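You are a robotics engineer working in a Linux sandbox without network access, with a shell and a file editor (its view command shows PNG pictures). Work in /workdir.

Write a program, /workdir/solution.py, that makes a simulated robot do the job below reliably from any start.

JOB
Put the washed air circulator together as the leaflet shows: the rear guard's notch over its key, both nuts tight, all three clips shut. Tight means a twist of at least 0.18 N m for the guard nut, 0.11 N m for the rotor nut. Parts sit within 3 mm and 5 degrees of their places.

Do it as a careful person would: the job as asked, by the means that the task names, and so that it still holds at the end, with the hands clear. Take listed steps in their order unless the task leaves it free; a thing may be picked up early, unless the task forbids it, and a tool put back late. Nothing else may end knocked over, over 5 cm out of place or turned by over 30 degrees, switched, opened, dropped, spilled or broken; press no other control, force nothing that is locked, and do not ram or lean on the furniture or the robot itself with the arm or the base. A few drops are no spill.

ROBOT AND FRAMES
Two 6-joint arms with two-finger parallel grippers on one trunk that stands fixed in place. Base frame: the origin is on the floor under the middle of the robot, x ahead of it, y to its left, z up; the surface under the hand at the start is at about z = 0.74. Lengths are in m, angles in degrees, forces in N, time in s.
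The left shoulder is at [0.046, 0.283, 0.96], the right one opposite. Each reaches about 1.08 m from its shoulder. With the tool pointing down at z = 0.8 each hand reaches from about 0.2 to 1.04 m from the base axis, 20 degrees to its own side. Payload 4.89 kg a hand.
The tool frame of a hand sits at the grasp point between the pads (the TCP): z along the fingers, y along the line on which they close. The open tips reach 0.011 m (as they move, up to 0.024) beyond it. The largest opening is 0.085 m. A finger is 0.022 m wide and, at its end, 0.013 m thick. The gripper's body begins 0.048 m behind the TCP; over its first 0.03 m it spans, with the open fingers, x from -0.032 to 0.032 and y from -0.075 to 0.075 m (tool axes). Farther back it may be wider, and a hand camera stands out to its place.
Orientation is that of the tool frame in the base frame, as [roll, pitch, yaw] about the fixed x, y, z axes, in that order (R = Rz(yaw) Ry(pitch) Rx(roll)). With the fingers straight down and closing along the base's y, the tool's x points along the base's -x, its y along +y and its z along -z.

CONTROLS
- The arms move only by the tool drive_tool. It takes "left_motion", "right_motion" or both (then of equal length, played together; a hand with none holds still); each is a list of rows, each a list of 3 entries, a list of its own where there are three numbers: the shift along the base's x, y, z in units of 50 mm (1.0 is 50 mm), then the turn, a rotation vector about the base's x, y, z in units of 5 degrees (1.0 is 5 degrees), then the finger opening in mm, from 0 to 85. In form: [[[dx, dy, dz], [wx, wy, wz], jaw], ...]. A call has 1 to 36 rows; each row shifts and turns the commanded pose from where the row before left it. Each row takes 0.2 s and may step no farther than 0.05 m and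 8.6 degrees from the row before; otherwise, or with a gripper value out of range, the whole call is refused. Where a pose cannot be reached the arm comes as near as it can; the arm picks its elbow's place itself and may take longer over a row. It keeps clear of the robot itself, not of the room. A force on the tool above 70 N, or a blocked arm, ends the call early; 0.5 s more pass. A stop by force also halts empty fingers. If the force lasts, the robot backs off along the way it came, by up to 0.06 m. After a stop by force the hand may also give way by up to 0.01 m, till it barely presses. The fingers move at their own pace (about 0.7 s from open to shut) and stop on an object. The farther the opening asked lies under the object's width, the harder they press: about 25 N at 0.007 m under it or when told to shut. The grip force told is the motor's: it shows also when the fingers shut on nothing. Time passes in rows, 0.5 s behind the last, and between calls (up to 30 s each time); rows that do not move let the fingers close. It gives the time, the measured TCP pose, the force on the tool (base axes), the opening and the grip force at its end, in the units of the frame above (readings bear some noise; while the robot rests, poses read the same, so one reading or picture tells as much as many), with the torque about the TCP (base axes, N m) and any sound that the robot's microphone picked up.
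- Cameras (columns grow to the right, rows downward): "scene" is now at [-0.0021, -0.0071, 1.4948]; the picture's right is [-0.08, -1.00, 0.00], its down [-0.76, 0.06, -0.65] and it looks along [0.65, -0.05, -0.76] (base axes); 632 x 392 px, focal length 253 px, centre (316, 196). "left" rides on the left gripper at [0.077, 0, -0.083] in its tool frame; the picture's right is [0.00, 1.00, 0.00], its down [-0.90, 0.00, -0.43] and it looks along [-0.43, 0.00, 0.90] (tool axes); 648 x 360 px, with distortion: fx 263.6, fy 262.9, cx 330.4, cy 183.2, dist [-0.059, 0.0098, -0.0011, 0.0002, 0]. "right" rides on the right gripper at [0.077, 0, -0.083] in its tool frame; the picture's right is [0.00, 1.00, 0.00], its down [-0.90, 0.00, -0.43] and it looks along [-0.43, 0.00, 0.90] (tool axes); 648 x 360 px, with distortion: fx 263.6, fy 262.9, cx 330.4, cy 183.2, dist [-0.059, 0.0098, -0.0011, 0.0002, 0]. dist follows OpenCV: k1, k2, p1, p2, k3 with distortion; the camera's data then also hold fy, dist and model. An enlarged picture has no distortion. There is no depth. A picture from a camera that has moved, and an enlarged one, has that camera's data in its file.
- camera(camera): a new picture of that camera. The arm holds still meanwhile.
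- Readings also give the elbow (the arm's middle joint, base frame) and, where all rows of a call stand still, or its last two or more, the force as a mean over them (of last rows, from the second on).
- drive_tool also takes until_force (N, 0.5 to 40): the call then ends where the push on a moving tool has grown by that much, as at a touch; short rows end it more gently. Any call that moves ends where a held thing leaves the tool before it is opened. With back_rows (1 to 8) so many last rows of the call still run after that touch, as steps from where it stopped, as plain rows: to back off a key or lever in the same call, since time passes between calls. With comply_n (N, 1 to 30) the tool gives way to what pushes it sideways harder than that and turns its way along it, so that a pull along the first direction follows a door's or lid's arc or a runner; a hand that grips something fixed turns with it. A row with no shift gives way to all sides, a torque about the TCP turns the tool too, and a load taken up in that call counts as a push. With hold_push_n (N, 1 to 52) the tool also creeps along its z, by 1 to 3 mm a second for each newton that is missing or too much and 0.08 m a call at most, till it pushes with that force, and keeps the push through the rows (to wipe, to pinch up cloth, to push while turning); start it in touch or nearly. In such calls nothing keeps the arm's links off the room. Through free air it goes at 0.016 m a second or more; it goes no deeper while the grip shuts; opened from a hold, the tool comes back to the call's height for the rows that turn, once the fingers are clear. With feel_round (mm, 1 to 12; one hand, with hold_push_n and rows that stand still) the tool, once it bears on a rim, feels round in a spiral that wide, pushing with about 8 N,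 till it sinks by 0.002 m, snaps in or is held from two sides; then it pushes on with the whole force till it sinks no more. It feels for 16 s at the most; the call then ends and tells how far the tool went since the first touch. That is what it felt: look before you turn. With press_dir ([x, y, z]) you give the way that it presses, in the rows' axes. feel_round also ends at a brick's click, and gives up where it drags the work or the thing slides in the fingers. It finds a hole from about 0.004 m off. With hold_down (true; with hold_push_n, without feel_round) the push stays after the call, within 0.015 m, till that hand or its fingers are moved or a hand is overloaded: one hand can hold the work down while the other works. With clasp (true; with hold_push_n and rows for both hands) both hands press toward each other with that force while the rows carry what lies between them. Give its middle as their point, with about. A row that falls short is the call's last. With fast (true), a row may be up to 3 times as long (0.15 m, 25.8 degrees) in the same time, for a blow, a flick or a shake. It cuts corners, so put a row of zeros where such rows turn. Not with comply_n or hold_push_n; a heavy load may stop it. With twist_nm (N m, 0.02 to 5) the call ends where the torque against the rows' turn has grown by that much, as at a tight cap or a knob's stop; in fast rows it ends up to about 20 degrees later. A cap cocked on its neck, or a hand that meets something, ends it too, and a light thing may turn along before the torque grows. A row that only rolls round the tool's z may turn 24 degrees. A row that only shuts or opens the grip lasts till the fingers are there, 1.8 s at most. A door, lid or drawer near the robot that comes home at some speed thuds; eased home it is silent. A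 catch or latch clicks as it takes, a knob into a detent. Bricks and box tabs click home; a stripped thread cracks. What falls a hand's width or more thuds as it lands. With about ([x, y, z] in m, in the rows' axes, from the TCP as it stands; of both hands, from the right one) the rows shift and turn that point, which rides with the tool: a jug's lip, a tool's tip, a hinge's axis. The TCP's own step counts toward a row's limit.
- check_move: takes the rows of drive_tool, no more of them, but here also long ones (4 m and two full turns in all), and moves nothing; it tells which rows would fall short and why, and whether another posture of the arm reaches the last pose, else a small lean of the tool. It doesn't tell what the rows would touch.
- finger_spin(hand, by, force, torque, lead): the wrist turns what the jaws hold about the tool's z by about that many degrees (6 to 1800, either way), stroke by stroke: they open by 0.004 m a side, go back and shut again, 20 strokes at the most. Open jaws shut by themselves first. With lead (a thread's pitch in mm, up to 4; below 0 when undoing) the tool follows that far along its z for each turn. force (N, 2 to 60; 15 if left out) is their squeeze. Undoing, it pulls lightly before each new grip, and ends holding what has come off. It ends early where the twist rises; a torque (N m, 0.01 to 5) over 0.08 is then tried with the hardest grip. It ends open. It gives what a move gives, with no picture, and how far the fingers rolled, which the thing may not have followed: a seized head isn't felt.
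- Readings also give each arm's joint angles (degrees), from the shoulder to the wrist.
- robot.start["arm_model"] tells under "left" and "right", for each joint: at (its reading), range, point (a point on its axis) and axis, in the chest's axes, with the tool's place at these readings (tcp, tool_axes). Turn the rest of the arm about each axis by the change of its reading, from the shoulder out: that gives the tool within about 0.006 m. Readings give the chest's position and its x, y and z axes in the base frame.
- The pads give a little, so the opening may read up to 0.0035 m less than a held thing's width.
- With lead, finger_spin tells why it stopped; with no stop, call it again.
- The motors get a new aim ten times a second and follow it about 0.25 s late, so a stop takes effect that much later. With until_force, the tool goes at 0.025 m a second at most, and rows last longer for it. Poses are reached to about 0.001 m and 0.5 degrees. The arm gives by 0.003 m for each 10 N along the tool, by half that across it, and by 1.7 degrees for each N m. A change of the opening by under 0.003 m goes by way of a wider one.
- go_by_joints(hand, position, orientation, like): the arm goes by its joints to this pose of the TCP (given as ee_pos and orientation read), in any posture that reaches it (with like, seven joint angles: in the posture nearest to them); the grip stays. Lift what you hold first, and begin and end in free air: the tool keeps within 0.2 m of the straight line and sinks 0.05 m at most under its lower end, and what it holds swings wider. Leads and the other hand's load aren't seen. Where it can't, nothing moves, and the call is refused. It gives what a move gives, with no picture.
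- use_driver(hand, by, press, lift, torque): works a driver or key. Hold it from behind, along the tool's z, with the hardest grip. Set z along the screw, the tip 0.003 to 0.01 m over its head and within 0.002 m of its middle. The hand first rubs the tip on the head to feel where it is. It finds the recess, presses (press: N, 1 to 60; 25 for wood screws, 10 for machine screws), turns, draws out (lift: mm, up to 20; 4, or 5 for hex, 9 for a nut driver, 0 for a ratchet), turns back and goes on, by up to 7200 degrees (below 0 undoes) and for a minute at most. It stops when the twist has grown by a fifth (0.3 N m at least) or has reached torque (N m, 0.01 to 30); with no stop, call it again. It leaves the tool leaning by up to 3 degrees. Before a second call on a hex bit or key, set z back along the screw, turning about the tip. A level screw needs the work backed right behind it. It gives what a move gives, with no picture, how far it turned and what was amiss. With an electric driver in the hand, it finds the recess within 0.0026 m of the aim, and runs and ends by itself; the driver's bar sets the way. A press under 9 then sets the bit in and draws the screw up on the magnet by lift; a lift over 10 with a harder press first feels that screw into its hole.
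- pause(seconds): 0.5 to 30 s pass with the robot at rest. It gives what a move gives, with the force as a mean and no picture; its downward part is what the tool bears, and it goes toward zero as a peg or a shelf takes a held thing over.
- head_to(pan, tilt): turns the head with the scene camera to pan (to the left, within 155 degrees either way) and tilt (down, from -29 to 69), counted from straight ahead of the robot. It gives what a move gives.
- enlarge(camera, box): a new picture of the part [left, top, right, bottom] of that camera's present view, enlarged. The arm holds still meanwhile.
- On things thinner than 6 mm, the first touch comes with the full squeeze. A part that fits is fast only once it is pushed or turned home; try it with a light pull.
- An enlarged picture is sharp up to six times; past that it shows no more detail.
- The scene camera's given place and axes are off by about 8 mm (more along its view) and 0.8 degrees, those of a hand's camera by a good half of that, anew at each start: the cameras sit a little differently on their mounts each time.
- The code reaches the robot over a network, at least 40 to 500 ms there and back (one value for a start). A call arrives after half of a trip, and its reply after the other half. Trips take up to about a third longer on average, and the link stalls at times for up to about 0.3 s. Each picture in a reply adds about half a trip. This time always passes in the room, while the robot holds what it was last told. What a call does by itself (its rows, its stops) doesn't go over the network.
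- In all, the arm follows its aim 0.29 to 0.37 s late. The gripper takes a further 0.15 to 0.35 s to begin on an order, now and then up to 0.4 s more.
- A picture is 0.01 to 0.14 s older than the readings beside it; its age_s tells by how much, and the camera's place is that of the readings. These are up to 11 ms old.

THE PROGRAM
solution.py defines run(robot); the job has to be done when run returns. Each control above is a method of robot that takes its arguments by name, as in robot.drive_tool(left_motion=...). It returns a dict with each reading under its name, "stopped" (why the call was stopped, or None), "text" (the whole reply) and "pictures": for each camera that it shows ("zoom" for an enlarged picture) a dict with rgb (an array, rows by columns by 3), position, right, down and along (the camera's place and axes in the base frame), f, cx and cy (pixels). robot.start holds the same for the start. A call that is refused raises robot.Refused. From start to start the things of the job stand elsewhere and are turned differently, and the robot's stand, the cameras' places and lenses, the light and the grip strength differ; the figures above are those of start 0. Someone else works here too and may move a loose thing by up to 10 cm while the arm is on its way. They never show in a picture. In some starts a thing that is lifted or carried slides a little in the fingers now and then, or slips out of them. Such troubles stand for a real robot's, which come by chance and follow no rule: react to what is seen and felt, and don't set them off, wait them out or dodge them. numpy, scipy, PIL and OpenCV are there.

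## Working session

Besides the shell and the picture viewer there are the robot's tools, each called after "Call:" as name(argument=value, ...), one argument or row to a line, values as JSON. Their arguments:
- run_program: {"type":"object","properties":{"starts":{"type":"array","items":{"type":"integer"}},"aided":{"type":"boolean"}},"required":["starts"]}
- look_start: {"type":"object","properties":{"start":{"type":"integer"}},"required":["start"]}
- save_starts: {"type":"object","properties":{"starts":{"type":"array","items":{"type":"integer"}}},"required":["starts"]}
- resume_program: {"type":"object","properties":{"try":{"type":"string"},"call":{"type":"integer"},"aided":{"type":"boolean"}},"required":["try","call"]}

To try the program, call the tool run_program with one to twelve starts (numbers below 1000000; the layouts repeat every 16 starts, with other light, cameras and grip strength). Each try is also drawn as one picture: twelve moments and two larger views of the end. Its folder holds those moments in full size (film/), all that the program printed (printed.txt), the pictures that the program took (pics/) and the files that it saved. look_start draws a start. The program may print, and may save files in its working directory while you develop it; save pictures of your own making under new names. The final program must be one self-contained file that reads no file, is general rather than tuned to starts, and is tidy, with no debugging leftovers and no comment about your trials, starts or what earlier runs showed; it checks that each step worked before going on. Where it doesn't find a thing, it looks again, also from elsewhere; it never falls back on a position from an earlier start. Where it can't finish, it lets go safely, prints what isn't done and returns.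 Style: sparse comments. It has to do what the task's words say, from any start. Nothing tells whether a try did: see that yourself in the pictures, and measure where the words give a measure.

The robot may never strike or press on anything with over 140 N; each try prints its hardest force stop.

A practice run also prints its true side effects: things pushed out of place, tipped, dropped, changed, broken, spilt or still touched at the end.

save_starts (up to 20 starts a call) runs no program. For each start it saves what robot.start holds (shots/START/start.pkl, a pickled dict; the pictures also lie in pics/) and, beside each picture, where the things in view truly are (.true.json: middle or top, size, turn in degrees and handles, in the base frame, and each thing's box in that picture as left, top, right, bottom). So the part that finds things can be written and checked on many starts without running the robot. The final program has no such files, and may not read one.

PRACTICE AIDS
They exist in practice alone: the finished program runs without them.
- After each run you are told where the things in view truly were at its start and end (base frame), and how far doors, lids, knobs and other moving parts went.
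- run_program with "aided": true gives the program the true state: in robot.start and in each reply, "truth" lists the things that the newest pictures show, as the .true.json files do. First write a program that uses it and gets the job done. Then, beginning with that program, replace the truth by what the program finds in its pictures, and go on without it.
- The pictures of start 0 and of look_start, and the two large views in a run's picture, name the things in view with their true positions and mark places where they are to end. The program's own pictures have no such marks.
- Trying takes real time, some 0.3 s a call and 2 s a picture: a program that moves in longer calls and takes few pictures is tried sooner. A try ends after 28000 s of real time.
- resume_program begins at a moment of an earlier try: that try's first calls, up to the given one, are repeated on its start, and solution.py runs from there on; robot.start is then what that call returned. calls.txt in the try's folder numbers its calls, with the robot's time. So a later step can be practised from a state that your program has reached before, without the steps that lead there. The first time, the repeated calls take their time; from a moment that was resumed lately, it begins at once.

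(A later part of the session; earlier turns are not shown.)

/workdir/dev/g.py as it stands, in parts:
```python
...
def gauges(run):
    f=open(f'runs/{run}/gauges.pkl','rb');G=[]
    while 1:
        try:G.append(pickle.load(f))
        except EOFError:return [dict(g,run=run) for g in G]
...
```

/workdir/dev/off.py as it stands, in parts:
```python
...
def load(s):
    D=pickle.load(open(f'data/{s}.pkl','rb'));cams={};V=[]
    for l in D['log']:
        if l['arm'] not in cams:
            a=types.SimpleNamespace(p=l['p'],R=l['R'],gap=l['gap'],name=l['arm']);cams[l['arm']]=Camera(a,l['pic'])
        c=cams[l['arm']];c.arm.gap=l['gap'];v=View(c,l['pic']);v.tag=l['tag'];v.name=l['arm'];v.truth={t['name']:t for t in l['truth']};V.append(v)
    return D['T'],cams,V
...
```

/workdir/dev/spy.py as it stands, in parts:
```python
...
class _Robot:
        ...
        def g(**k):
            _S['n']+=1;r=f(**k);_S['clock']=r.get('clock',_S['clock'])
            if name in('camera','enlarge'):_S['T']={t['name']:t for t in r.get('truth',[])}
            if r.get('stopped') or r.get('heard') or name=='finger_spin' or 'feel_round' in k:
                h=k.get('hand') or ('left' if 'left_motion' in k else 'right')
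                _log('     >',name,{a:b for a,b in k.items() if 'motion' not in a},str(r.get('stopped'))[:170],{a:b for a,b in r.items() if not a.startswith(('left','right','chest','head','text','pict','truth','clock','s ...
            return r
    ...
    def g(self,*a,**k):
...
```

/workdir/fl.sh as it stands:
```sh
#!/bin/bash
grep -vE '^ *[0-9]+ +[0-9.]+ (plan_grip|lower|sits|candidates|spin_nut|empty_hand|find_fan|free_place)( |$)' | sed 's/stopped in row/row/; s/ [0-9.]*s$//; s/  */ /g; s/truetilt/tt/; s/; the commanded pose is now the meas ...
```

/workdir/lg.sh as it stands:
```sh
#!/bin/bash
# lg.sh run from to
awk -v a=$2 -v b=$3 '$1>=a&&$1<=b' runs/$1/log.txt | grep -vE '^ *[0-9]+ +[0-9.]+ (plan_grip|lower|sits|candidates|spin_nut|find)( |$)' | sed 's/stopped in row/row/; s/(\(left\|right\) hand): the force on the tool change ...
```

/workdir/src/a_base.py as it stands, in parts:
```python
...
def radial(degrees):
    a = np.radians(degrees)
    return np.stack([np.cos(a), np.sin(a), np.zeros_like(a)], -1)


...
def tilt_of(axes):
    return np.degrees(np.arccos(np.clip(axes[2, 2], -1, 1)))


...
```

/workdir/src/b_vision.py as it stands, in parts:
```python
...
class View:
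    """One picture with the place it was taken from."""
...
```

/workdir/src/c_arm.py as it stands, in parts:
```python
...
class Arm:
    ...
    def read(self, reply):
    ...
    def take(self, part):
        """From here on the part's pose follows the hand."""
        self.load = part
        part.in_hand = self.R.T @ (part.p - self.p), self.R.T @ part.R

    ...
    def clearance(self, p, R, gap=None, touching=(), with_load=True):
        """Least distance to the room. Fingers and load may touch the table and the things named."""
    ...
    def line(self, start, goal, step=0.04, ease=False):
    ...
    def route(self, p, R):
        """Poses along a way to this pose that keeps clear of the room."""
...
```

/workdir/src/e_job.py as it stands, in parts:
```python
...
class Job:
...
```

View /workdir/runs/027_start52/film.png

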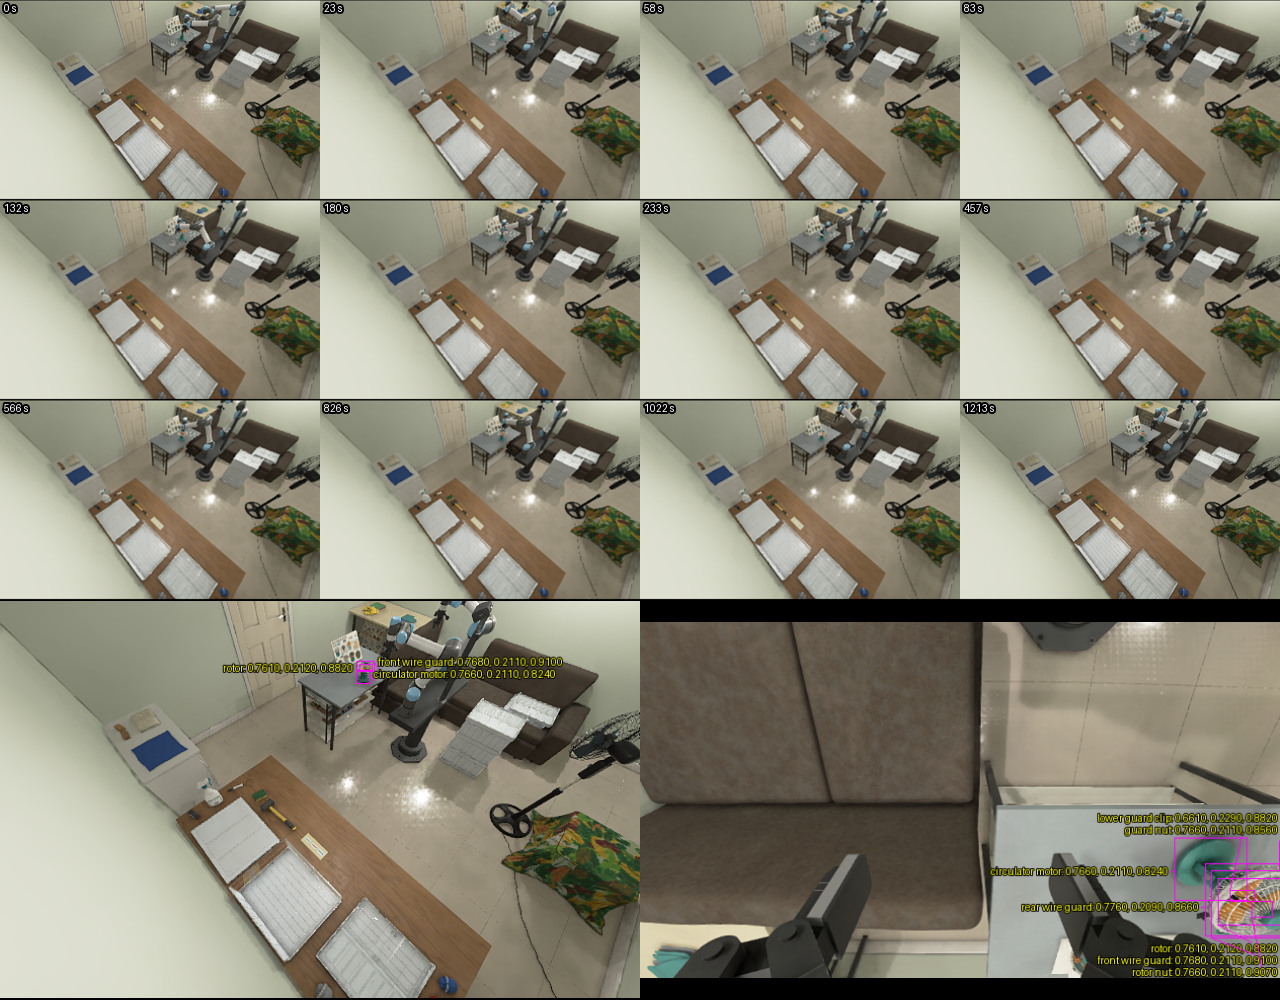

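```bash
cd /workdir && cat > dev/clipt.py <<'E'
import pickle,sys
f=open(f'runs/{sys.argv[1]}/gauges.pkl','rb')
while True:
    try:g=pickle.load(f)
    except EOFError:break
    print(g['n'],g['name'],[(k.split()[0],{a:b for a,b in v.items() if a not in('name','box','size','yaw','tilt','centre')},round(v['centre'][2],3)) for k,v in g['T'].items() if 'clip' in k])
E
python3 dev/clipt.py 027_start52 | cut -c1-260 | head -60; ./lg.sh 027_start52 52 123 200
```

```text
41 rear guard [('left', {'moves': 'turns', 'axis': [-0.15, -0.99, 0.0], 'pivot': [0.878, 0.482, 0.776], 'now': -0.0, 'shut_open': [90.0, 0.0]}, 0.777), ('lower', {'moves': 'turns', 'axis': [0.93, 0.37, 0.0], 'pivot': [0.748, 0.586, 0.776], 'now': -0.0, 'shut_o
43 guard nut [('right', {'moves': 'turns', 'axis': [-0.78, 0.62, 0.0], 'pivot': [0.724, 0.421, 0.776], 'now': -0.0, 'shut_open': [90.0, 0.0]}, 0.777), ('left', {'moves': 'turns', 'axis': [-0.15, -0.99, 0.0], 'pivot': [0.878, 0.482, 0.776], 'now': -0.0, 'shut_o
46 rotor []
49 rotor nut [('right', {'moves': 'turns', 'axis': [-0.78, 0.62, 0.0], 'pivot': [0.724, 0.421, 0.776], 'now': -0.0, 'shut_open': [90.0, 0.0]}, 0.777), ('left', {'moves': 'turns', 'axis': [-0.15, -0.99, 0.0], 'pivot': [0.878, 0.482, 0.776], 'now': -0.0, 'shut_o
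51 front guard []
55 rear guard [('lower', {'moves': 'turns', 'axis': [0.93, 0.37, 0.0], 'pivot': [0.748, 0.586, 0.776], 'now': -0.0, 'shut_open': [90.0, 0.0]}, 0.777), ('left', {'moves': 'turns', 'axis': [-0.15, -0.99, 0.0], 'pivot': [0.878, 0.482, 0.776], 'now': -0.0, 'shut_o
60 rear guard [('lower', {'moves': 'turns', 'axis': [0.94, 0.34, 0.0], 'pivot': [0.748, 0.588, 0.805], 'now': -0.0, 'shut_open': [90.0, 0.0]}, 0.806), ('left', {'moves': 'turns', 'axis': [-0.18, -0.98, 0.01], 'pivot': [0.875, 0.48, 0.807], 'now': -0.0, 'shut_o
62 motor [('lower', {'moves': 'turns', 'axis': [0.9, 0.34, 0.26], 'pivot': [0.589, 0.099, 1.04], 'now': -0.0, 'shut_open': [90.0, 0.0]}, 1.043), ('left', {'moves': 'turns', 'axis': [-0.12, -0.96, -0.25], 'pivot': [0.72, -0.004, 1.041], 'now': -0.0, 'shut_open'
64 rear guard [('lower', {'moves': 'turns', 'axis': [0.04, 1.0, -0.04], 'pivot': [0.672, 0.21, 0.974], 'now': -0.0, 'shut_open': [90.0, 0.0]}, 0.975), ('left', {'moves': 'turns', 'axis': [0.84, -0.53, 0.05], 'pivot': [0.819, 0.287, 0.976], 'now': -0.0, 'shut_o
67 rear guard [('lower', {'moves': 'turns', 'axis': [0.03, 1.0, 0.02], 'pivot': [0.674, 0.209, 0.908], 'now': -0.0, 'shut_open': [90.0, 0.0]}, 0.91), ('left', {'moves': 'turns', 'axis': [0.85, -0.52, -0.05], 'pivot': [0.82, 0.289, 0.904], 'now': -0.0, 'shut_op
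71 rear guard [('lower', {'moves': 'turns', 'axis': [-0.01, 1.0, 0.0], 'pivot': [0.674, 0.205, 0.881], 'now': -0.0, 'shut_open': [90.0, 0.0]}, 0.882), ('left', {'moves': 'turns', 'axis': [0.87, -0.5, 0.0], 'pivot': [0.818, 0.289, 0.881], 'now': -0.0, 'shut_ope
74 rear guard [('lower', {'moves': 'turns', 'axis': [0.0, 1.0, 0.0], 'pivot': [0.675, 0.206, 0.881], 'now': -0.0, 'shut_open': [90.0, 0.0]}, 0.882), ('left', {'moves': 'turns', 'axis': [0.87, -0.5, 0.0], 'pivot': [0.819, 0.289, 0.881], 'now': -0.0, 'shut_open'
77 guard nut [('lower', {'moves': 'turns', 'axis': [0.0, 1.0, 0.0], 'pivot': [0.675, 0.206, 0.881], 'now': -0.0, 'shut_open': [90.0, 0.0]}, 0.882), ('left', {'moves': 'turns', 'axis': [0.87, -0.5, 0.0], 'pivot': [0.819, 0.289, 0.881], 'now': -0.0, 'shut_open':
82 guard nut [('lower', {'moves': 'turns', 'axis': [0.0, 1.0, 0.0], 'pivot': [0.675, 0.206, 0.881], 'now': -0.0, 'shut_open': [90.0, 0.0]}, 0.882), ('left', {'moves': 'turns', 'axis': [0.87, -0.5, 0.0], 'pivot': [0.819, 0.289, 0.881], 'now': -0.0, 'shut_open':
84 rear guard [('right', {'moves': 'turns', 'axis': [-0.87, -0.5, 0.0], 'pivot': [0.818, 0.123, 0.881], 'now': -0.0, 'shut_open': [90.0, 0.0]}, 0.882), ('lower', {'moves': 'turns', 'axis': [0.0, 1.0, 0.0], 'pivot': [0.675, 0.206, 0.881], 'now': -0.0, 'shut_ope
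86 guard nut [('lower', {'moves': 'turns', 'axis': [0.0, 1.0, 0.0], 'pivot': [0.675, 0.206, 0.881], 'now': -0.0, 'shut_open': [90.0, 0.0]}, 0.882), ('left', {'moves': 'turns', 'axis': [0.87, -0.5, 0.0], 'pivot': [0.819, 0.289, 0.881], 'now': -0.0, 'shut_open':
89 guard nut [('lower', {'moves': 'turns', 'axis': [0.0, 1.0, 0.0], 'pivot': [0.675, 0.206, 0.881], 'now': -0.0, 'shut_open': [90.0, 0.0]}, 0.882), ('left', {'moves': 'turns', 'axis': [0.87, -0.5, 0.0], 'pivot': [0.819, 0.289, 0.881], 'now': -0.0, 'shut_open':
96 guard nut [('lower', {'moves': 'turns', 'axis': [0.0, 1.0, 0.0], 'pivot': [0.674, 0.206, 0.881], 'now': -0.0, 'shut_open': [90.0, 0.0]}, 0.882), ('left', {'moves': 'turns', 'axis': [0.86, -0.5, 0.0], 'pivot': [0.818, 0.289, 0.881], 'now': -0.0, 'shut_open':
99 guard nut [('right', {'moves': 'turns', 'axis': [-0.87, -0.5, 0.0], 'pivot': [0.818, 0.122, 0.881], 'now': -0.0, 'shut_open': [90.0, 0.0]}, 0.882), ('lower', {'moves': 'turns', 'axis': [0.0, 1.0, 0.0], 'pivot': [0.674, 0.206, 0.881], 'now': -0.0, 'shut_open
101 guard nut [('lower', {'moves': 'turns', 'axis': [0.0, 1.0, 0.0], 'pivot': [0.674, 0.206, 0.881], 'now': -0.0, 'shut_open': [90.0, 0.0]}, 0.882), ('right', {'moves': 'turns', 'axis': [-0.87, -0.5, 0.0], 'pivot': [0.818, 0.122, 0.881], 'now': -0.0, 'shut_ope
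107 guard nut [('lower', {'moves': 'turns', 'axis': [0.0, 1.0, 0.0], 'pivot': [0.674, 0.206, 0.881], 'now': -0.0, 'shut_open': [90.0, 0.0]}, 0.882), ('left', {'moves': 'turns', 'axis': [0.86, -0.5, 0.0], 'pivot': [0.819, 0.289, 0.881], 'now': -0.0, 'shut_open'
109 guard nut [('lower', {'moves': 'turns', 'axis': [0.0, 1.0, 0.0], 'pivot': [0.674, 0.206, 0.881], 'now': -0.0, 'shut_open': [90.0, 0.0]}, 0.882), ('left', {'moves': 'turns', 'axis': [0.86, -0.5, 0.0], 'pivot': [0.819, 0.289, 0.881], 'now': -0.0, 'shut_open'
115 guard nut [('lower', {'moves': 'turns', 'axis': [0.0, 1.0, 0.0], 'pivot': [0.674, 0.206, 0.881], 'now': -0.0, 'shut_open': [90.0, 0.0]}, 0.882), ('right', {'moves': 'turns', 'axis': [-0.87, -0.5, 0.0], 'pivot': [0.818, 0.122, 0.881], 'now': -0.0, 'shut_ope
117 guard nut [('lower', {'moves': 'turns', 'axis': [0.0, 1.0, 0.0], 'pivot': [0.674, 0.206, 0.881], 'now': -0.0, 'shut_open': [90.0, 0.0]}, 0.882), ('right', {'moves': 'turns', 'axis': [-0.87, -0.5, 0.0], 'pivot': [0.818, 0.122, 0.881], 'now': -0.0, 'shut_ope
123 guard nut [('right', {'moves': 'turns', 'axis': [-0.9, -0.44, 0.0], 'pivot': [0.812, 0.119, 0.881], 'now': -0.0, 'shut_open': [90.0, 0.0]}, 0.882), ('lower', {'moves': 'turns', 'axis': [0.07, 1.0, 0.0], 'pivot': [0.675, 0.213, 0.881], 'now': -0.0, 'shut_op
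127 rotor [('right', {'moves': 'turns', 'axis': [-0.9, -0.44, 0.0], 'pivot': [0.812, 0.119, 0.881], 'now': -0.0, 'shut_open': [90.0, 0.0]}, 0.882), ('left', {'moves': 'turns', 'axis': [0.83, -0.56, 0.0], 'pivot': [0.824, 0.285, 0.881], 'now': -0.0, 'shut_open'
132 rotor [('right', {'moves': 'turns', 'axis': [-0.9, -0.44, 0.0], 'pivot': [0.812, 0.119, 0.881], 'now': -0.0, 'shut_open': [90.0, 0.0]}, 0.882), ('left', {'moves': 'turns', 'axis': [0.83, -0.56, 0.0], 'pivot': [0.824, 0.285, 0.881], 'now': -0.0, 'shut_open'
134 rear guard [('right', {'moves': 'turns', 'axis': [-0.9, -0.44, 0.0], 'pivot': [0.812, 0.119, 0.881], 'now': -0.0, 'shut_open': [90.0, 0.0]}, 0.882), ('lower', {'moves': 'turns', 'axis': [0.07, 1.0, 0.0], 'pivot': [0.675, 0.213, 0.881], 'now': -0.0, 'shut_o
136 rotor [('lower', {'moves': 'turns', 'axis': [0.07, 1.0, 0.0], 'pivot': [0.675, 0.213, 0.881], 'now': -0.0, 'shut_open': [90.0, 0.0]}, 0.882), ('right', {'moves': 'turns', 'axis': [-0.9, -0.44, 0.0], 'pivot': [0.812, 0.119, 0.881], 'now': -0.0, 'shut_open':
142 rotor [('lower', {'moves': 'turns', 'axis': [0.07, 1.0, 0.0], 'pivot': [0.675, 0.213, 0.881], 'now': -0.0, 'shut_open': [90.0, 0.0]}, 0.882), ('right', {'moves': 'turns', 'axis': [-0.9, -0.44, 0.0], 'pivot': [0.812, 0.119, 0.881], 'now': -0.0, 'shut_open':
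147 rotor nut [('left', {'moves': 'turns', 'axis': [0.83, -0.56, 0.0], 'pivot': [0.824, 0.285, 0.881], 'now': -0.0, 'shut_open': [90.0, 0.0]}, 0.882), ('right', {'moves': 'turns', 'axis': [-0.9, -0.44, 0.0], 'pivot': [0.812, 0.119, 0.881], 'now': -0.0, 'shut_o
152 rotor nut [('left', {'moves': 'turns', 'axis': [0.83, -0.56, 0.0], 'pivot': [0.824, 0.285, 0.881], 'now': -0.0, 'shut_open': [90.0, 0.0]}, 0.882), ('right', {'moves': 'turns', 'axis': [-0.9, -0.44, 0.0], 'pivot': [0.812, 0.119, 0.881], 'now': -0.0, 'shut_o
154 rear guard [('right', {'moves': 'turns', 'axis': [-0.9, -0.44, 0.0], 'pivot': [0.812, 0.119, 0.881], 'now': -0.0, 'shut_open': [90.0, 0.0]}, 0.882), ('left', {'moves': 'turns', 'axis': [0.83, -0.56, 0.0], 'pivot': [0.824, 0.285, 0.881], 'now': 90.0, 'shut_
156 rotor nut [('left', {'moves': 'turns', 'axis': [0.83, -0.56, 0.0], 'pivot': [0.824, 0.285, 0.881], 'now': 90.0, 'shut_open': [90.0, 0.0]}, 0.892), ('lower', {'moves': 'turns', 'axis': [0.07, 1.0, 0.0], 'pivot': [0.675, 0.213, 0.881], 'now': -0.0, 'shut_ope
164 rotor nut [('left', {'moves': 'turns', 'axis': [0.83, -0.56, 0.0], 'pivot': [0.824, 0.285, 0.881], 'now': 90.0, 'shut_open': [90.0, 0.0]}, 0.892), ('lower', {'moves': 'turns', 'axis': [0.07, 1.0, 0.0], 'pivot': [0.675, 0.213, 0.881], 'now': -0.0, 'shut_ope
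167 rotor nut [('left', {'moves': 'turns', 'axis': [0.83, -0.56, 0.0], 'pivot': [0.824, 0.285, 0.881], 'now': 90.0, 'shut_open': [90.0, 0.0]}, 0.892), ('right', {'moves': 'turns', 'axis': [-0.9, -0.44, 0.0], 'pivot': [0.812, 0.119, 0.881], 'now': -0.0, 'shut_o
173 rotor nut [('left', {'moves': 'turns', 'axis': [0.83, -0.56, 0.0], 'pivot': [0.824, 0.285, 0.881], 'now': 90.0, 'shut_open': [90.0, 0.0]}, 0.892), ('lower', {'moves': 'turns', 'axis': [0.07, 1.0, 0.0], 'pivot': [0.675, 0.213, 0.881], 'now': -0.0, 'shut_ope
175 rotor nut [('left', {'moves': 'turns', 'axis': [0.83, -0.56, 0.0], 'pivot': [0.824, 0.285, 0.881], 'now': 90.0, 'shut_open': [90.0, 0.0]}, 0.892), ('right', {'moves': 'turns', 'axis': [-0.9, -0.44, 0.0], 'pivot': [0.812, 0.119, 0.881], 'now': -0.0, 'shut_o
181 rotor nut [('left', {'moves': 'turns', 'axis': [0.83, -0.56, 0.0], 'pivot': [0.824, 0.285, 0.881], 'now': 90.0, 'shut_open': [90.0, 0.0]}, 0.892), ('lower', {'moves': 'turns', 'axis': [0.07, 1.0, 0.0], 'pivot': [0.675, 0.213, 0.881], 'now': -0.0, 'shut_ope
183 rotor nut [('left', {'moves': 'turns', 'axis': [0.83, -0.56, 0.0], 'pivot': [0.824, 0.285, 0.881], 'now': 90.0, 'shut_open': [90.0, 0.0]}, 0.892), ('lower', {'moves': 'turns', 'axis': [0.07, 1.0, 0.0], 'pivot': [0.675, 0.213, 0.881], 'now': -0.0, 'shut_ope
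189 rotor nut [('left', {'moves': 'turns', 'axis': [0.83, -0.56, 0.0], 'pivot': [0.824, 0.285, 0.881], 'now': 90.0, 'shut_open': [90.0, 0.0]}, 0.892), ('lower', {'moves': 'turns', 'axis': [0.07, 1.0, 0.0], 'pivot': [0.675, 0.213, 0.881], 'now': -0.0, 'shut_ope
192 front guard [('right', {'moves': 'turns', 'axis': [-0.9, -0.44, 0.0], 'pivot': [0.812, 0.119, 0.881], 'now': -0.0, 'shut_open': [90.0, 0.0]}, 0.882), ('lower', {'moves': 'turns', 'axis': [0.07, 1.0, 0.0], 'pivot': [0.675, 0.213, 0.881], 'now': -0.0, 'shut_
197 front guard [('right', {'moves': 'turns', 'axis': [-0.9, -0.44, 0.0], 'pivot': [0.812, 0.119, 0.881], 'now': -0.0, 'shut_open': [90.0, 0.0]}, 0.882), ('lower', {'moves': 'turns', 'axis': [0.07, 1.0, 0.0], 'pivot': [0.675, 0.213, 0.881], 'now': -0.0, 'shut_
199 rear guard [('lower', {'moves': 'turns', 'axis': [0.07, 1.0, 0.0], 'pivot': [0.675, 0.213, 0.881], 'now': -0.0, 'shut_open': [90.0, 0.0]}, 0.882), ('right', {'moves': 'turns', 'axis': [-0.9, -0.44, 0.0], 'pivot': [0.812, 0.119, 0.881], 'now': -0.0, 'shut_o
201 front guard [('left', {'moves': 'turns', 'axis': [0.83, -0.56, 0.0], 'pivot': [0.824, 0.285, 0.881], 'now': 90.0, 'shut_open': [90.0, 0.0]}, 0.892), ('lower', {'moves': 'turns', 'axis': [0.07, 1.0, 0.0], 'pivot': [0.675, 0.213, 0.881], 'now': -0.0, 'shut_o
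204 front guard [('left', {'moves': 'turns', 'axis': [0.83, -0.56, 0.0], 'pivot': [0.824, 0.285, 0.881], 'now': 90.0, 'shut_open': [90.0, 0.0]}, 0.892), ('right', {'moves': 'turns', 'axis': [-0.9, -0.44, 0.0], 'pivot': [0.812, 0.119, 0.881], 'now': -0.0, 'shut
210 front guard [('left', {'moves': 'turns', 'axis': [0.8, -0.6, 0.0], 'pivot': [0.826, 0.285, 0.881], 'now': 90.0, 'shut_open': [90.0, 0.0]}, 0.892), ('lower', {'moves': 'turns', 'axis': [0.11, 0.99, 0.0], 'pivot': [0.673, 0.219, 0.881], 'now': -0.0, 'shut_op
212 rear guard [('right', {'moves': 'turns', 'axis': [-0.92, -0.4, 0.0], 'pivot': [0.807, 0.12, 0.881], 'now': -0.0, 'shut_open': [90.0, 0.0]}, 0.882), ('lower', {'moves': 'turns', 'axis': [0.11, 0.99, 0.0], 'pivot': [0.673, 0.219, 0.881], 'now': -0.0, 'shut_o
214 front guard [('left', {'moves': 'turns', 'axis': [0.8, -0.6, 0.0], 'pivot': [0.826, 0.285, 0.881], 'now': 90.0, 'shut_open': [90.0, 0.0]}, 0.892), ('right', {'moves': 'turns', 'axis': [-0.92, -0.4, 0.0], 'pivot': [0.807, 0.12, 0.881], 'now': -0.0, 'shut_op
217 front guard [('left', {'moves': 'turns', 'axis': [0.8, -0.6, 0.0], 'pivot': [0.826, 0.285, 0.881], 'now': 90.0, 'shut_open': [90.0, 0.0]}, 0.892), ('right', {'moves': 'turns', 'axis': [-0.92, -0.4, 0.0], 'pivot': [0.807, 0.12, 0.881], 'now': -0.0, 'shut_op
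224 front guard [('left', {'moves': 'turns', 'axis': [0.77, -0.64, 0.0], 'pivot': [0.828, 0.285, 0.881], 'now': 68.3, 'shut_open': [90.0, 0.0]}, 0.892), ('right', {'moves': 'turns', 'axis': [-0.94, -0.35, 0.0], 'pivot': [0.8, 0.121, 0.881], 'now': -0.0, 'shut_
226 rear guard [('left', {'moves': 'turns', 'axis': [0.77, -0.64, 0.0], 'pivot': [0.828, 0.285, 0.881], 'now': 68.3, 'shut_open': [90.0, 0.0]}, 0.892), ('right', {'moves': 'turns', 'axis': [-0.94, -0.35, 0.0], 'pivot': [0.8, 0.121, 0.881], 'now': -0.0, 'shut_o
240 rear guard [('right', {'moves': 'turns', 'axis': [-0.94, -0.35, 0.0], 'pivot': [0.8, 0.121, 0.881], 'now': -0.0, 'shut_open': [90.0, 0.0]}, 0.882), ('lower', {'moves': 'turns', 'axis': [0.17, 0.99, 0.0], 'pivot': [0.672, 0.227, 0.881], 'now': -0.0, 'shut_o
242 rear guard [('lower', {'moves': 'turns', 'axis': [0.17, 0.99, 0.0], 'pivot': [0.672, 0.227, 0.881], 'now': -0.0, 'shut_open': [90.0, 0.0]}, 0.882), ('right', {'moves': 'turns', 'axis': [-0.94, -0.35, 0.0], 'pivot': [0.8, 0.121, 0.881], 'now': -0.0, 'shut_o
258 rear guard [('left', {'moves': 'turns', 'axis': [0.77, -0.64, 0.0], 'pivot': [0.828, 0.285, 0.881], 'now': 68.3, 'shut_open': [90.0, 0.0]}, 0.892), ('right', {'moves': 'turns', 'axis': [-0.94, -0.35, 0.0], 'pivot': [0.8, 0.121, 0.881], 'now': -0.0, 'shut_o
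272 rear guard [('lower', {'moves': 'turns', 'axis': [0.17, 0.99, 0.0], 'pivot': [0.672, 0.227, 0.881], 'now': -0.0, 'shut_open': [90.0, 0.0]}, 0.882), ('left', {'moves': 'turns', 'axis': [0.77, -0.64, 0.0], 'pivot': [0.828, 0.285, 0.881], 'now': 68.3, 'shut_o
288 rear guard [('right', {'moves': 'turns', 'axis': [-0.94, -0.35, 0.0], 'pivot': [0.8, 0.121, 0.881], 'now': -0.0, 'shut_open': [90.0, 0.0]}, 0.882), ('left', {'moves': 'turns', 'axis': [0.77, -0.64, 0.0], 'pivot': [0.828, 0.285, 0.881], 'now': 68.3, 'shut_o
290 rear guard [('left', {'moves': 'turns', 'axis': [0.77, -0.64, 0.0], 'pivot': [0.828, 0.285, 0.881], 'now': 68.3, 'shut_open': [90.0, 0.0]}, 0.892), ('right', {'moves': 'turns', 'axis': [-0.94, -0.35, 0.0], 'pivot': [0.8, 0.121, 0.881], 'now': -0.0, 'shut_o
318 rear guard [('left', {'moves': 'turns', 'axis': [0.77, -0.64, 0.0], 'pivot': [0.828, 0.285, 0.881], 'now': 68.3, 'shut_open': [90.0, 0.0]}, 0.892), ('right', {'moves': 'turns', 'axis': [-0.94, -0.35, 0.0], 'pivot': [0.8, 0.121, 0.881], 'now': -0.0, 'shut_o
332 rear guard [('lower', {'moves': 'turns', 'axis': [0.17, 0.99, 0.0], 'pivot': [0.672, 0.227, 0.881], 'now': -0.0, 'shut_open': [90.0, 0.0]}, 0.882), ('left', {'moves': 'turns', 'axis': [0.77, -0.64, 0.0], 'pivot': [0.828, 0.285, 0.881], 'now': 68.3, 'shut_o
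 52 139.0 -> plan left lean 30 cost 39
 52 139.0 move_leaflet
 52 139.0 ===== 2 rotor within reach
 52 139.0 -> plan right lean 20 cost 25
 52 139.0 move_leaflet
 52 139.0 ===== 3 rotor nut within reach
 52 139.0 -> plan left lean 20 cost 50
 52 139.0 move_leaflet
 52 139.0 ===== 4 front guard within reach
 52 139.0 -> plan left lean 0 cost 0
 52 139.0 move_leaflet
 52 139.0 ===== 5 rear guard on
 53 142.2 -> sits False
 53 142.2 -> plan left lean 18 cost 2
 53 142.2 -> plan left lean 18 cost 2
 55 149.0 gauge rear guard ok [ 82 67 100 93 85 85] p [781.6 496.1 -0. ] moved [-0.2 0.1 -0. ] tilt 0.0 | err [-2. 0.3 -0. ] tt 0 dyaw -0.6
 58 156.2 grip 0 gap 7.2
 60 158.2 gauge rear guard HELD ok [ 89 69 100 93 57 16] p [778.9 495.9 30.3] moved [-2.8 0. 0.5] tilt 0.8 | err [-1. -0.8 0.4] tt 1 dyaw -0.7
 62 167.9 gauge motor ok [69 84 80] p [769.4 205.3 0. ] moved [-0.7 -0.3 -0. ] tilt 0.0 | err [-0.6 0.3 0.5] tt 0 dyaw -0.0
 64 172.9 gauge rear guard HELD ok [76 44 88 93 57 75] p [768.2 204.1 201.9] moved [-0.9 -1.3 5.6] tilt 3.3 | err [-1.1 -0.4 0.2] tt 3 dyaw -0.6
 67 179.8 gauge rear guard HELD ok [84 56 97 89 64 41] p [767.9 206.7 128.2] moved [-1.5 1. -4.4] tilt 2.5 | err [-0.7 -1. -0.2] tt 3 dyaw 0.2
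 69 185.0 feel [ 0.1 0.1 -0.7]
 71 188.3 gauge rear guard HELD ok [84 60 95 52 64 58] p [769.8 205.2 104.9] moved [ 0.3 -0.2 -0.2] tilt 0.1 | err [-0.7 -0.7 -0.1] tt 0 dyaw 0.1
 71 188.3 -> lower True
 74 193.8 gauge rear guard ok [76 65 97 62 78 85] p [769.5 205. 104.9] moved [-0.3 -0.2 -0. ] tilt 0.1 | err [-1. -1. -0.1] tt 0 dyaw -0.2
 74 193.8 -> sits True
 74 193.8 ===== 6 guard nut on
 75 195.8 -> sits False
 75 195.8 -> plan left lean 30 cost 40
 75 195.8 -> plan left lean 30 cost 40
 77 201.6 gauge guard nut ok [ 77 100 81] p [649.1 215.5 0. ] moved [ 0.2 -0.3 -0. ] tilt 0.0 | err [-0.9 -0.5 -0.5] tt 0
 80 209.4 grip 0 gap 44.1
 82 211.4 gauge guard nut HELD ok [ 97 100 94] p [649.5 214.4 30.2] moved [ 1.1 -1.6 -0.2] tilt 0.5 | err [ 0.5 -1.6 -0.3] tt 0
 84 219.5 gauge rear guard ok [100 88 100 60 92 100] p [769.6 205.7 104.9] moved [ 0.1 0.7 -0. ] tilt 0.0 | err [-0.9 -0.3 -0.1] tt 0 dyaw -0.1
 86 223.3 gauge guard nut HELD ok [ 95 100 75] p [769.5 206.2 197.4] moved [ 0.1 0.1 -0. ] tilt 0.3 | err [ 0.5 -0.8 -0.1] tt 1
 89 229.9 gauge guard nut HELD ok [91 97 89] p [769.5 206.3 132.5] moved [ 0.6 -0.1 0.1] tilt 0.3 | err [ 1.5 -1.7 -1. ] tt 1
 91 234.4 > drive_tool {'until_force': 3} row 5 FORCE's line, as far along as the tool got {} z 0.8941 gap 0.0441 F [0.2, -0.9, 0.8]
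 92 239.1 > drive_tool {'hold_push_n': 6, 'feel_round': 3, 'press_dir': [0, 0, -1]} row 3 (left hand): it sank and bears again, or is held from two sides; the commanded pose is now the measured one {'
 93 240.5 > drive_tool {'until_force': 3} row 1 FORCE's line, as far along as the tool got {} z 0.8854 gap 0.0441 F [-0.2, -1.3, 0.4]
 93 240.5 -> lower True
 96 244.1 gauge guard nut ok [76 90 76] p [771.1 203.3 115.1] moved [-0.1 -0.2 -1.3] tilt 1.2 | err [ 1. -1.6 -1.4] tt 0
 96 244.1 -> sits True
 96 244.1 ===== 7 guard nut tight
 97 246.0 -> plan left lean 0 cost 11
 99 249.6 gauge guard nut ok [77 91 70] p [767.9 204.4 117.7] moved [-3.2 1.1 2.6] tilt 0.0 | err [-2.1 -0.6 1.2] tt 0
 99 249.6 -> plan left lean 0 cost 9
 101 252.4 gauge guard nut ok [76 90 66] p [768.2 204.6 117.6] moved [ 0.2 0.2 -0.1] tilt 0.0 | err [-1.8 -0.4 1.1] tt 0
 104 325.0 > finger_spin {'hand': 'left', 'by': 900, 'lead': 1.5, 'torque': 0.21} None {'fingers rolled': 900.0, 'strokes': 7} z 0.8829 gap 0.0676 F [0.5, 0.4, 0.1]
 107 329.1 gauge guard nut ok [76 90 65] p [768.2 204.7 114.1] moved [ 0. 0.1 -3.5] tilt 0.0 | err [-1.8 -0.3 0.6] tt 0
 107 329.1 -> spin_nut False
 107 329.1 -> plan left lean 0 cost 12
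 109 331.8 gauge guard nut ok [80 94 70] p [768.2 204.7 114.4] moved [0. 0. 0.3] tilt 0.0 | err [-1.8 -0.3 0.9] tt 0
 112 405.2 > finger_spin {'hand': 'left', 'by': 900, 'lead': 1.5, 'torque': 0.21} None {'fingers rolled': 900.0, 'strokes': 7} z 0.8803 gap 0.0675 F [0.7, -0.3, 0.8]
 115 408.9 gauge guard nut ok [77 94 75] p [768.4 204.9 111.4] moved [ 0.1 0.2 -2.9] tilt 0.0 | err [-1.6 -0.1 0.9] tt 0
 115 408.9 -> spin_nut False
 115 408.9 -> plan left lean 0 cost 16
 117 411.7 gauge guard nut ok [81 95 76] p [768.1 204.8 111.4] moved [-0.3 -0.1 0. ] tilt 0.0 | err [-1.9 -0.2 0.9] tt 0
 120 456.4 > finger_spin {'hand': 'left', 'by': 900, 'lead': 1.5, 'torque': 0.21} the twist at the wrist rose to the torque asked for {'fingers rolled': 353.0, 'strokes': 5} z 0.877 gap 0.0675 F [0.6,
 123 460.6 gauge guard nut ok [84 94 72] p [768.5 204.9 109.8] moved [ 0.4 0.1 -1.7] tilt 0.0 | err [-1.5 -0.1 1.3] tt 0
 123 460.6 -> spin_nut True
 123 460.6 ===== 8 rotor on
```

```bash
cd /workdir && ls runs/027_start52 runs/027_start52/pics | head -30 | tr '\n' ' '; sed -n '145,155p' runs/027_start52/calls.txt | cut -c1-330; ./lg.sh 027_start52 143 156 170
```

```text
runs/027_start52: calls.txt film film.png gauges.pkl log.txt pics printed.txt solution.py state1.pkl state10.pkl state11.pkl state5.pkl state6.pkl state7.pkl state8.pkl state9.pkl  runs/027_start52/pics: 000_left.json 000_left.png 000_right.json 000_right.png 000_scene.json 000_scene.png 008_left.json 008_left.png 010_right.json 010_right.png 013_left.json 145 525.7 s drive_tool
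146 527.7 s drive_tool
147 528.0 s enlarge
148 529.4 s drive_tool
149 532.7 s drive_tool
150 534.5 s drive_tool
151 536.4 s drive_tool
152 536.8 s enlarge
153 544.6 s drive_tool
154 544.9 s enlarge
155 549.6 s drive_tool
 143 509.9 -> sits False
 143 509.9 -> plan left lean 20 cost 54
 143 509.9 -> plan left lean 20 cost 54
 144 516.5 route 4
 147 527.7 gauge rotor nut ok [98] p [877.2 243.5 -0. ] moved [ 0.1 0.3 -0. ] tilt 0.0 | err [-0.8 -0.5 -0.5] tt 0
 150 534.5 grip 0 gap 27.4
 152 536.4 gauge rotor nut HELD ok [98] p [874.7 243.1 27.4] moved [-2.1 -0.6 -2. ] tilt 0.0 | err [-3.3 -1.9 -2.1] tt 0
 153 544.6 > drive_tool {} None {'heard': 'click'} z 1.0599 gap 0.0274 F [0.6, -0.9, -1.2]
 154 544.6 gauge rear guard ok [95 81 25 10 14 47] p [770. 206.1 104.9] moved [-0.1 -0.2 -0. ] tilt 0.0 | err [-0.6 0.4 -0.1] tt 0 dyaw -0.2
 156 549.6 gauge rotor nut HELD ok [87] p [769.7 204.6 198. ] moved [-0.2 -1.2 1.5] tilt 0.1 | err [ 1.7 -4.4 -3.5] tt 6
```

```bash
cd /workdir && cat > dev/off.py <<'E'
"""offline job from a state file"""
import pickle,sys,glob,numpy as np
src='\n\n'.join(open(f).read() for f in sorted(glob.glob('/workdir/src/[a-z]_*.py')))
exec(src,globals())
np.set_printoptions(precision=1,suppress=True,linewidth=200)
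def gauges(run):
    f=open(f'/workdir/runs/{run}/gauges.pkl','rb');G={}
    while True:
        try:g=pickle.load(f)
        except EOFError:break
        G.setdefault(g['n'],g)
    return G
def load(run,i):
    D=pickle.load(open(f'/workdir/runs/{run}/state{i}.pkl','rb'))
    class Rb: Refused=KeyError
    r=Rb();r.start=dict(pickle.load(open(sorted(glob.glob('/workdir/shots/*/start.pkl'))[0],'rb')),arm_model=D['model'])
    job=Job(r)
    for t,d in zip(job.room.things,D['things']):t.__dict__.update(d)
    job.fan=[job.room.things[i] for i in D['fan']];job.arm=job.arms[D['arm']]
    for a,d,j in zip(job.arms,D['cams'],D['jaws']):a.camera.__dict__.update(d);a.jaw=j
    return job
def view_of(run,g,cam):
    from PIL import Image
    v=View.__new__(View);v.__dict__.update(g['view']);v.camera=cam;v.layers={}
    v.rgb=np.array(Image.open(glob.glob(f"/workdir/runs/{run}/pics/{g['n']:03d}_*.png")[0]).convert('RGB'))
    return v
E
cat > dev/t30.py <<'E'
exec(open('/workdir/dev/off.py').read())
run='027_start52';G=gauges(run);job=load(run,9);a=job.arms[0]
g=G[152];a.p,a.R=g['view']['tool_p'],g['view']['tool_R'];a.aim=a.p,a.R;a.gap=g['view']['gap']
n=job.rotor_nut;n.p,n.R=g['p'],g['R'];a.take(n)
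goal=G[154]['view']['tool_p'],G[154]['view']['tool_R']
print('start',a.p*1e3,'lean',tilt_of(-a.R),'x axis',a.R[:,0],'goal',goal[0]*1e3,a.clearance(*a.aim)*1e3)
way=a.route(*goal)
for p,R in way:print('way',p*1e3,tilt_of(-R))
points,axes=map(np.concatenate,zip(*(a.line(x,y,.025,True) for x,y in zip(way,way[1:]))))
tip=np.array([.824,.285,.881])+np.outer([0,.012,.024],radial(56.))
for p,R in list(zip(points,axes))[:16]:
    print(p*1e3,'clr %.1f'%(a.clearance(p,R)*1e3),'clip in tool',((tip-p)@R*1e3).round().tolist())
E
python3 dev/t30.py
```

```text
start [876.8 244.6 802.1] lean 19.660133833786563 x axis [ 0.7  0.6 -0.3] goal [ 826.1  161.8 1060. ] -10.95439347177917
way [876.8 244.6 802.1] 19.660133833786563
way [886.9 283.4 783.6] 21.248028488691762
way [ 846.9  159.3 1100.7] 1.8051359694919145
way [ 826.1  161.8 1060. ] 0.3512739761845793
[879.8 256.  796.7] clr -5.1 clip in tool [[-50.0, -61.0, -69.0], [-39.0, -64.0, -73.0], [-28.0, -68.0, -77.0]]
[883.9 271.9 789.1] clr 6.2 clip in tool [[-64.0, -58.0, -70.0], [-53.0, -61.0, -73.0], [-42.0, -63.0, -77.0]]
[886.9 283.4 783.6] clr 8.8 clip in tool [[-74.0, -56.0, -70.0], [-62.0, -59.0, -74.0], [-51.0, -61.0, -77.0]]
[885.3 278.4 796.4] clr 4.7 clip in tool [[-64.0, -57.0, -61.0], [-52.0, -60.0, -64.0], [-41.0, -62.0, -68.0]]
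[883.6 273.1 809.8] clr -2.3 clip in tool [[-53.0, -58.0, -50.0], [-42.0, -61.0, -54.0], [-31.0, -63.0, -57.0]]
[881.8 267.5 824.2] clr -7.4 clip in tool [[-43.0, -59.0, -39.0], [-31.0, -62.0, -42.0], [-20.0, -64.0, -46.0]]
[879.8 261.2 840.2] clr 1.2 clip in tool [[-31.0, -61.0, -26.0], [-20.0, -63.0, -30.0], [-8.0, -65.0, -33.0]]
[877.6 254.3 857.8] clr 4.6 clip in tool [[-19.0, -62.0, -12.0], [-8.0, -64.0, -15.0], [4.0, -66.0, -18.0]]
[875.1 246.8 877.1] clr -2.6 clip in tool [[-6.0, -64.0, 4.0], [5.0, -65.0, 1.0], [17.0, -67.0, -1.0]]
[872.5 238.7 897.8] clr -8.7 clip in tool [[7.0, -65.0, 22.0], [18.0, -67.0, 20.0], [30.0, -69.0, 17.0]]
[869.8 230.1 919.7] clr -0.2 clip in tool [[20.0, -67.0, 41.0], [32.0, -69.0, 39.0], [43.0, -70.0, 37.0]]
[866.9 221.3 942.2] clr 20.4 clip in tool [[32.0, -69.0, 62.0], [44.0, -70.0, 60.0], [56.0, -72.0, 58.0]]
[864.1 212.5 964.6] clr 42.5 clip in tool [[44.0, -71.0, 83.0], [56.0, -72.0, 81.0], [68.0, -73.0, 79.0]]
[861.3 204.  986.5] clr 64.3 clip in tool [[55.0, -73.0, 103.0], [67.0, -74.0, 102.0], [79.0, -75.0, 100.0]]
[ 858.7  195.8 1007.2] clr 85.0 clip in tool [[64.0, -76.0, 123.0], [76.0, -77.0, 122.0], [88.0, -77.0, 121.0]]
[ 856.3  188.3 1026.5] clr 104.4 clip in tool [[72.0, -78.0, 142.0], [84.0, -79.0, 141.0], [96.0, -80.0, 140.0]]
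```

```bash
cd /workdir && awk '/===== 9/,/===== 10/' runs/027_start50/log.txt | ./fl.sh 170 | head -48; echo; grep -B4 -A8 "did not lift" runs/027_start50/log.txt | ./fl.sh 250; echo; grep -B5 -A6 "met something" runs/027_start53/log.txt | ./fl.sh 200
```

```text
 140 460.9 ===== 9 rotor nut on
 141 462.4 -> sits False
 141 462.4 -> plan right lean 5 cost 6
 141 462.4 -> plan right lean 5 cost 6
 143 466.7 gauge rotor nut ok [94] p [904.7 -85.7 0. ] moved [ 0.1 -0.2 0. ] tilt 0.0 | err [-0.3 -0.7 -0.5] tt 0
 146 473.0 grip 0 gap 27.4
 148 474.8 gauge rotor nut HELD ok [94] p [904.3 -85.1 29.8] moved [-0. 0.9 -0.4] tilt 0.0 | err [-0.7 -0.1 -0.7] tt 0
 150 480.0 gauge rear guard ok [100 92 19 4 95 95] p [777.9 54.1 104.6] moved [ 0.4 -0.4 0. ] tilt 0.0 | err [-1.4 -0.1 -0.4] tt 0 dyaw 0.4
 152 483.1 gauge rotor nut HELD ok [79] p [772.1 52.1 207.8] moved [-5.7 -1.1 10. ] tilt 0.1 | err [-5.8 -0.9 9.3] tt 0
 155 488.8 > {'until_force': 3} row 3 FORCE's line, as far along as the tool got {} z 0.9396 gap 0.027 F [0.1, -0.5, 1.7]
 156 495.2 > {'hold_push_n': 6, 'feel_round': 3, 'press_dir': [0, 0, -1]} row 3 (right hand): it sank and bears again, or is held from two sides {'the right tool went sin
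 157 496.4 > {'until_force': 3} row 3 FORCE's line, as far along as the tool got {} z 0.9342 gap 0.027 F [-0.6, 0.3, 1.0]
 157 496.4 -> lower False
 159 498.1 gauge rotor nut HELD ok [98] p [779.8 55. 186.6] moved [ 6.3 0.9 -9.8] tilt 0.5 | err [-0.1 -0.1 -0.9] tt 0
 161 501.1 gauge rear guard ok [100 87 23 4 95 95] p [777.8 54.2 104.6] moved [-0.1 0.1 0. ] tilt 0.0 | err [-1.6 -0. -0.4] tt 0 dyaw 0.4
 163 504.2 gauge rotor nut HELD ok [79] p [771.1 53.4 207.9] moved [-6.7 -1. 10.8] tilt 0.1 | err [-6.9 -0.6 9.4] tt 0
 166 510.2 > {'until_force': 3} row 3 FORCE's line, as far along as the tool got {} z 0.9395 gap 0.027 F [-0.2, 0.1, 1.2]
 167 516.6 > {'hold_push_n': 6, 'feel_round': 3, 'press_dir': [0, 0, -1]} row 3 (right hand): it sank and bears again, or is held from two sides {'the right tool went sin
 168 517.8 > {'until_force': 3} row 3 FORCE's line, as far along as the tool got {} z 0.9341 gap 0.027 F [-0.5, -0.3, 1.4]
 168 517.8 -> lower False
 170 519.5 gauge rotor nut HELD ok [98] p [779.8 54.7 186. ] moved [ 6.5 0.7 -10.9] tilt 0.1 | err [-0.2 -0.3 -1.5] tt 0
 172 522.4 gauge rear guard ok [100 89 22 8 95 95] p [777.5 54.2 104.6] moved [-0.2 0. 0. ] tilt 0.0 | err [-1.8 -0. -0.4] tt 0 dyaw 0.4
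 174 525.4 gauge rotor nut HELD ok [77] p [770.9 53.9 208.2] moved [-6. -0.9 10.4] tilt 0.1 | err [-6.1 -0.2 9.7] tt 0
 177 531.5 > {'until_force': 3} row 3 FORCE's line, as far along as the tool got {} z 0.9393 gap 0.027 F [0.3, -0.3, 1.5]
 178 537.8 > {'hold_push_n': 6, 'feel_round': 3, 'press_dir': [0, 0, -1]} row 3 (right hand): it sank and bears again, or is held from two sides {'the right tool went sin
 179 539.0 > {'until_force': 3} row 3 FORCE's line, as far along as the tool got {} z 0.934 gap 0.027 F [-0.1, -0.4, -0.6]
 179 539.0 -> lower False
 181 540.6 gauge rotor nut HELD ok [98] p [779.1 54.6 187.1] moved [ 6.1 0.7 -10.8] tilt 0.1 | err [ 0.1 -0.4 -1.4] tt 0
 183 543.6 gauge rear guard ok [100 92 25 10 95 90] p [777.3 53.8 104.6] moved [-0.3 -0.4 0. ] tilt 0.0 | err [-1. 0.6 -0.4] tt 0 dyaw 0.3
 185 546.6 gauge rotor nut HELD ok [77] p [770.8 54. 208.6] moved [-6.2 -0.6 10.6] tilt 0.1 | err [-6.2 -1. 9.1] tt 0
 188 552.6 > {'until_force': 3} row 3 FORCE's line, as far along as the tool got {} z 0.9393 gap 0.027 F [-0.1, -0.2, 1.2]
 189 558.9 > {'hold_push_n': 6, 'feel_round': 3, 'press_dir': [0, 0, -1]} row 3 (right hand): it sank and bears again, or is held from two sides {'the right tool went sin
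 190 560.2 > {'until_force': 3} row 3 FORCE's line, as far along as the tool got {} z 0.9341 gap 0.027 F [0.6, -0.6, 0.5]
 190 560.2 -> lower False
 192 561.9 gauge rotor nut HELD ok [96] p [779. 54.4 187. ] moved [ 6.4 0.8 -10.1] tilt 0.2 | err [ 0. 0.4 -0.5] tt 0
 192 561.9 !! TROUBLE the rotor nut does not go on
 192 561.9 recover rotor nut
 194 565.2 set_down
 196 570.1 gauge rotor nut HELD ok [96] p [904.2 -86.4 30.3] moved [-0.9 -0.3 0.1] tilt 0.2 | err [-0.9 -0.4 -1.2] tt 0
 201 580.3 gauge rear guard ok [100 81 22 4 95 95] p [777.8 53.5 104.6] moved [ 0.5 -0.3 0. ] tilt 0.0 | err [-0.5 0.3 -0.4] tt 0 dyaw 0.3
 201 580.3 find rotor nut
 203 584.3 gauge rotor nut ok [93] p [904.5 -86.3 0. ] moved [-0.2 -0.6 0. ] tilt 0.0 | err [-0.5 -0.3 -0.5] tt 0
 203 584.3 -> sits False
 203 584.3 -> plan right lean 5 cost 6
 203 584.3 -> plan right lean 5 cost 6
 205 587.7 gauge rotor nut ok [97] p [904.4 -86.2 0. ] moved [-0.2 0. 0. ] tilt 0.0 | err [-0.6 -0.2 -0.5] tt 0
 208 593.9 grip 0 gap 27.6
 210 595.7 gauge rotor nut HELD ok [94] p [905.1 -86.1 30. ] moved [ 0.4 -0. -0.8] tilt 0.0 | err [ 0.1 -0.1 -0.5] tt 0

 260 851.5 -> plan right lean 5 cost 10
 263 860.4 gauge front guard ok [89 97] p [ 756. -236. -0.] moved [ 0.1 -0. 0. ] tilt 0.0 | err [-1. -0. 0.5] tt 0
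 266 867.1 grip 0 gap 42.8
 267 869.3 > {} row 5 (right hand): the held thing left the tool {} z 0.8411 gap 0.0 F [-1.1, -0.1, 0.7]
 267 869.3 !! TROUBLE the front guard did not lift
 267 869.3 recover front guard
 272 877.5 gauge rear guard ok [100 79 20 18 95 100] p [777. 53.8 104.6] moved [-0.2 0.3 0. ] tilt 0.0 | err [-1. 0.4 -0.4] tt 0 dyaw 0.3
 272 877.5 find front guard
 274 881.2 gauge front guard ok [100 91] p [ 755.6 -232.8 -0. ] moved [ 0.4 2. -0. ] tilt 0.0 | err [-1.4 0.2 0.5] tt 0
 274 881.2 -> sits False

 72 165.3 -> plan right lean 5 cost 15
 72 165.3 -> plan right lean 5 cost 15
 74 170.3 gauge guard nut ok [87 93 90] p [ 675.3 -173.8 -0. ] moved [-0. 0.2 -0. ] tilt 0.0 | err [-0.7 0.2 -0.5] tt 0
 76 175.4 > {'until_force': 3} row 12 FORCE's line, as far along as the tool got {} z 0.7729 gap 0.0635 F [0.3, 1.0, 0.5]
 76 175.4 !! TROUBLE the fingers met something at the guard nut
 76 175.4 recover guard nut
 78 179.3 gauge rear guard ok [ 95 50 100 60 100 100] p [ 802.9 -256.5 104.5] moved [-0.4 0.1 0. ] tilt 0.0 | err [-0.8 -0. -0.5] tt 0 dyaw -0.4
 78 179.3 find guard nut
 80 183.4 gauge guard nut FAIL [9 8 6] p [ 675.3 -173.8 -0. ] moved [0. 0. 0.] tilt 0.0 | err [31.3 41.2 -0.5] tt 0
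```

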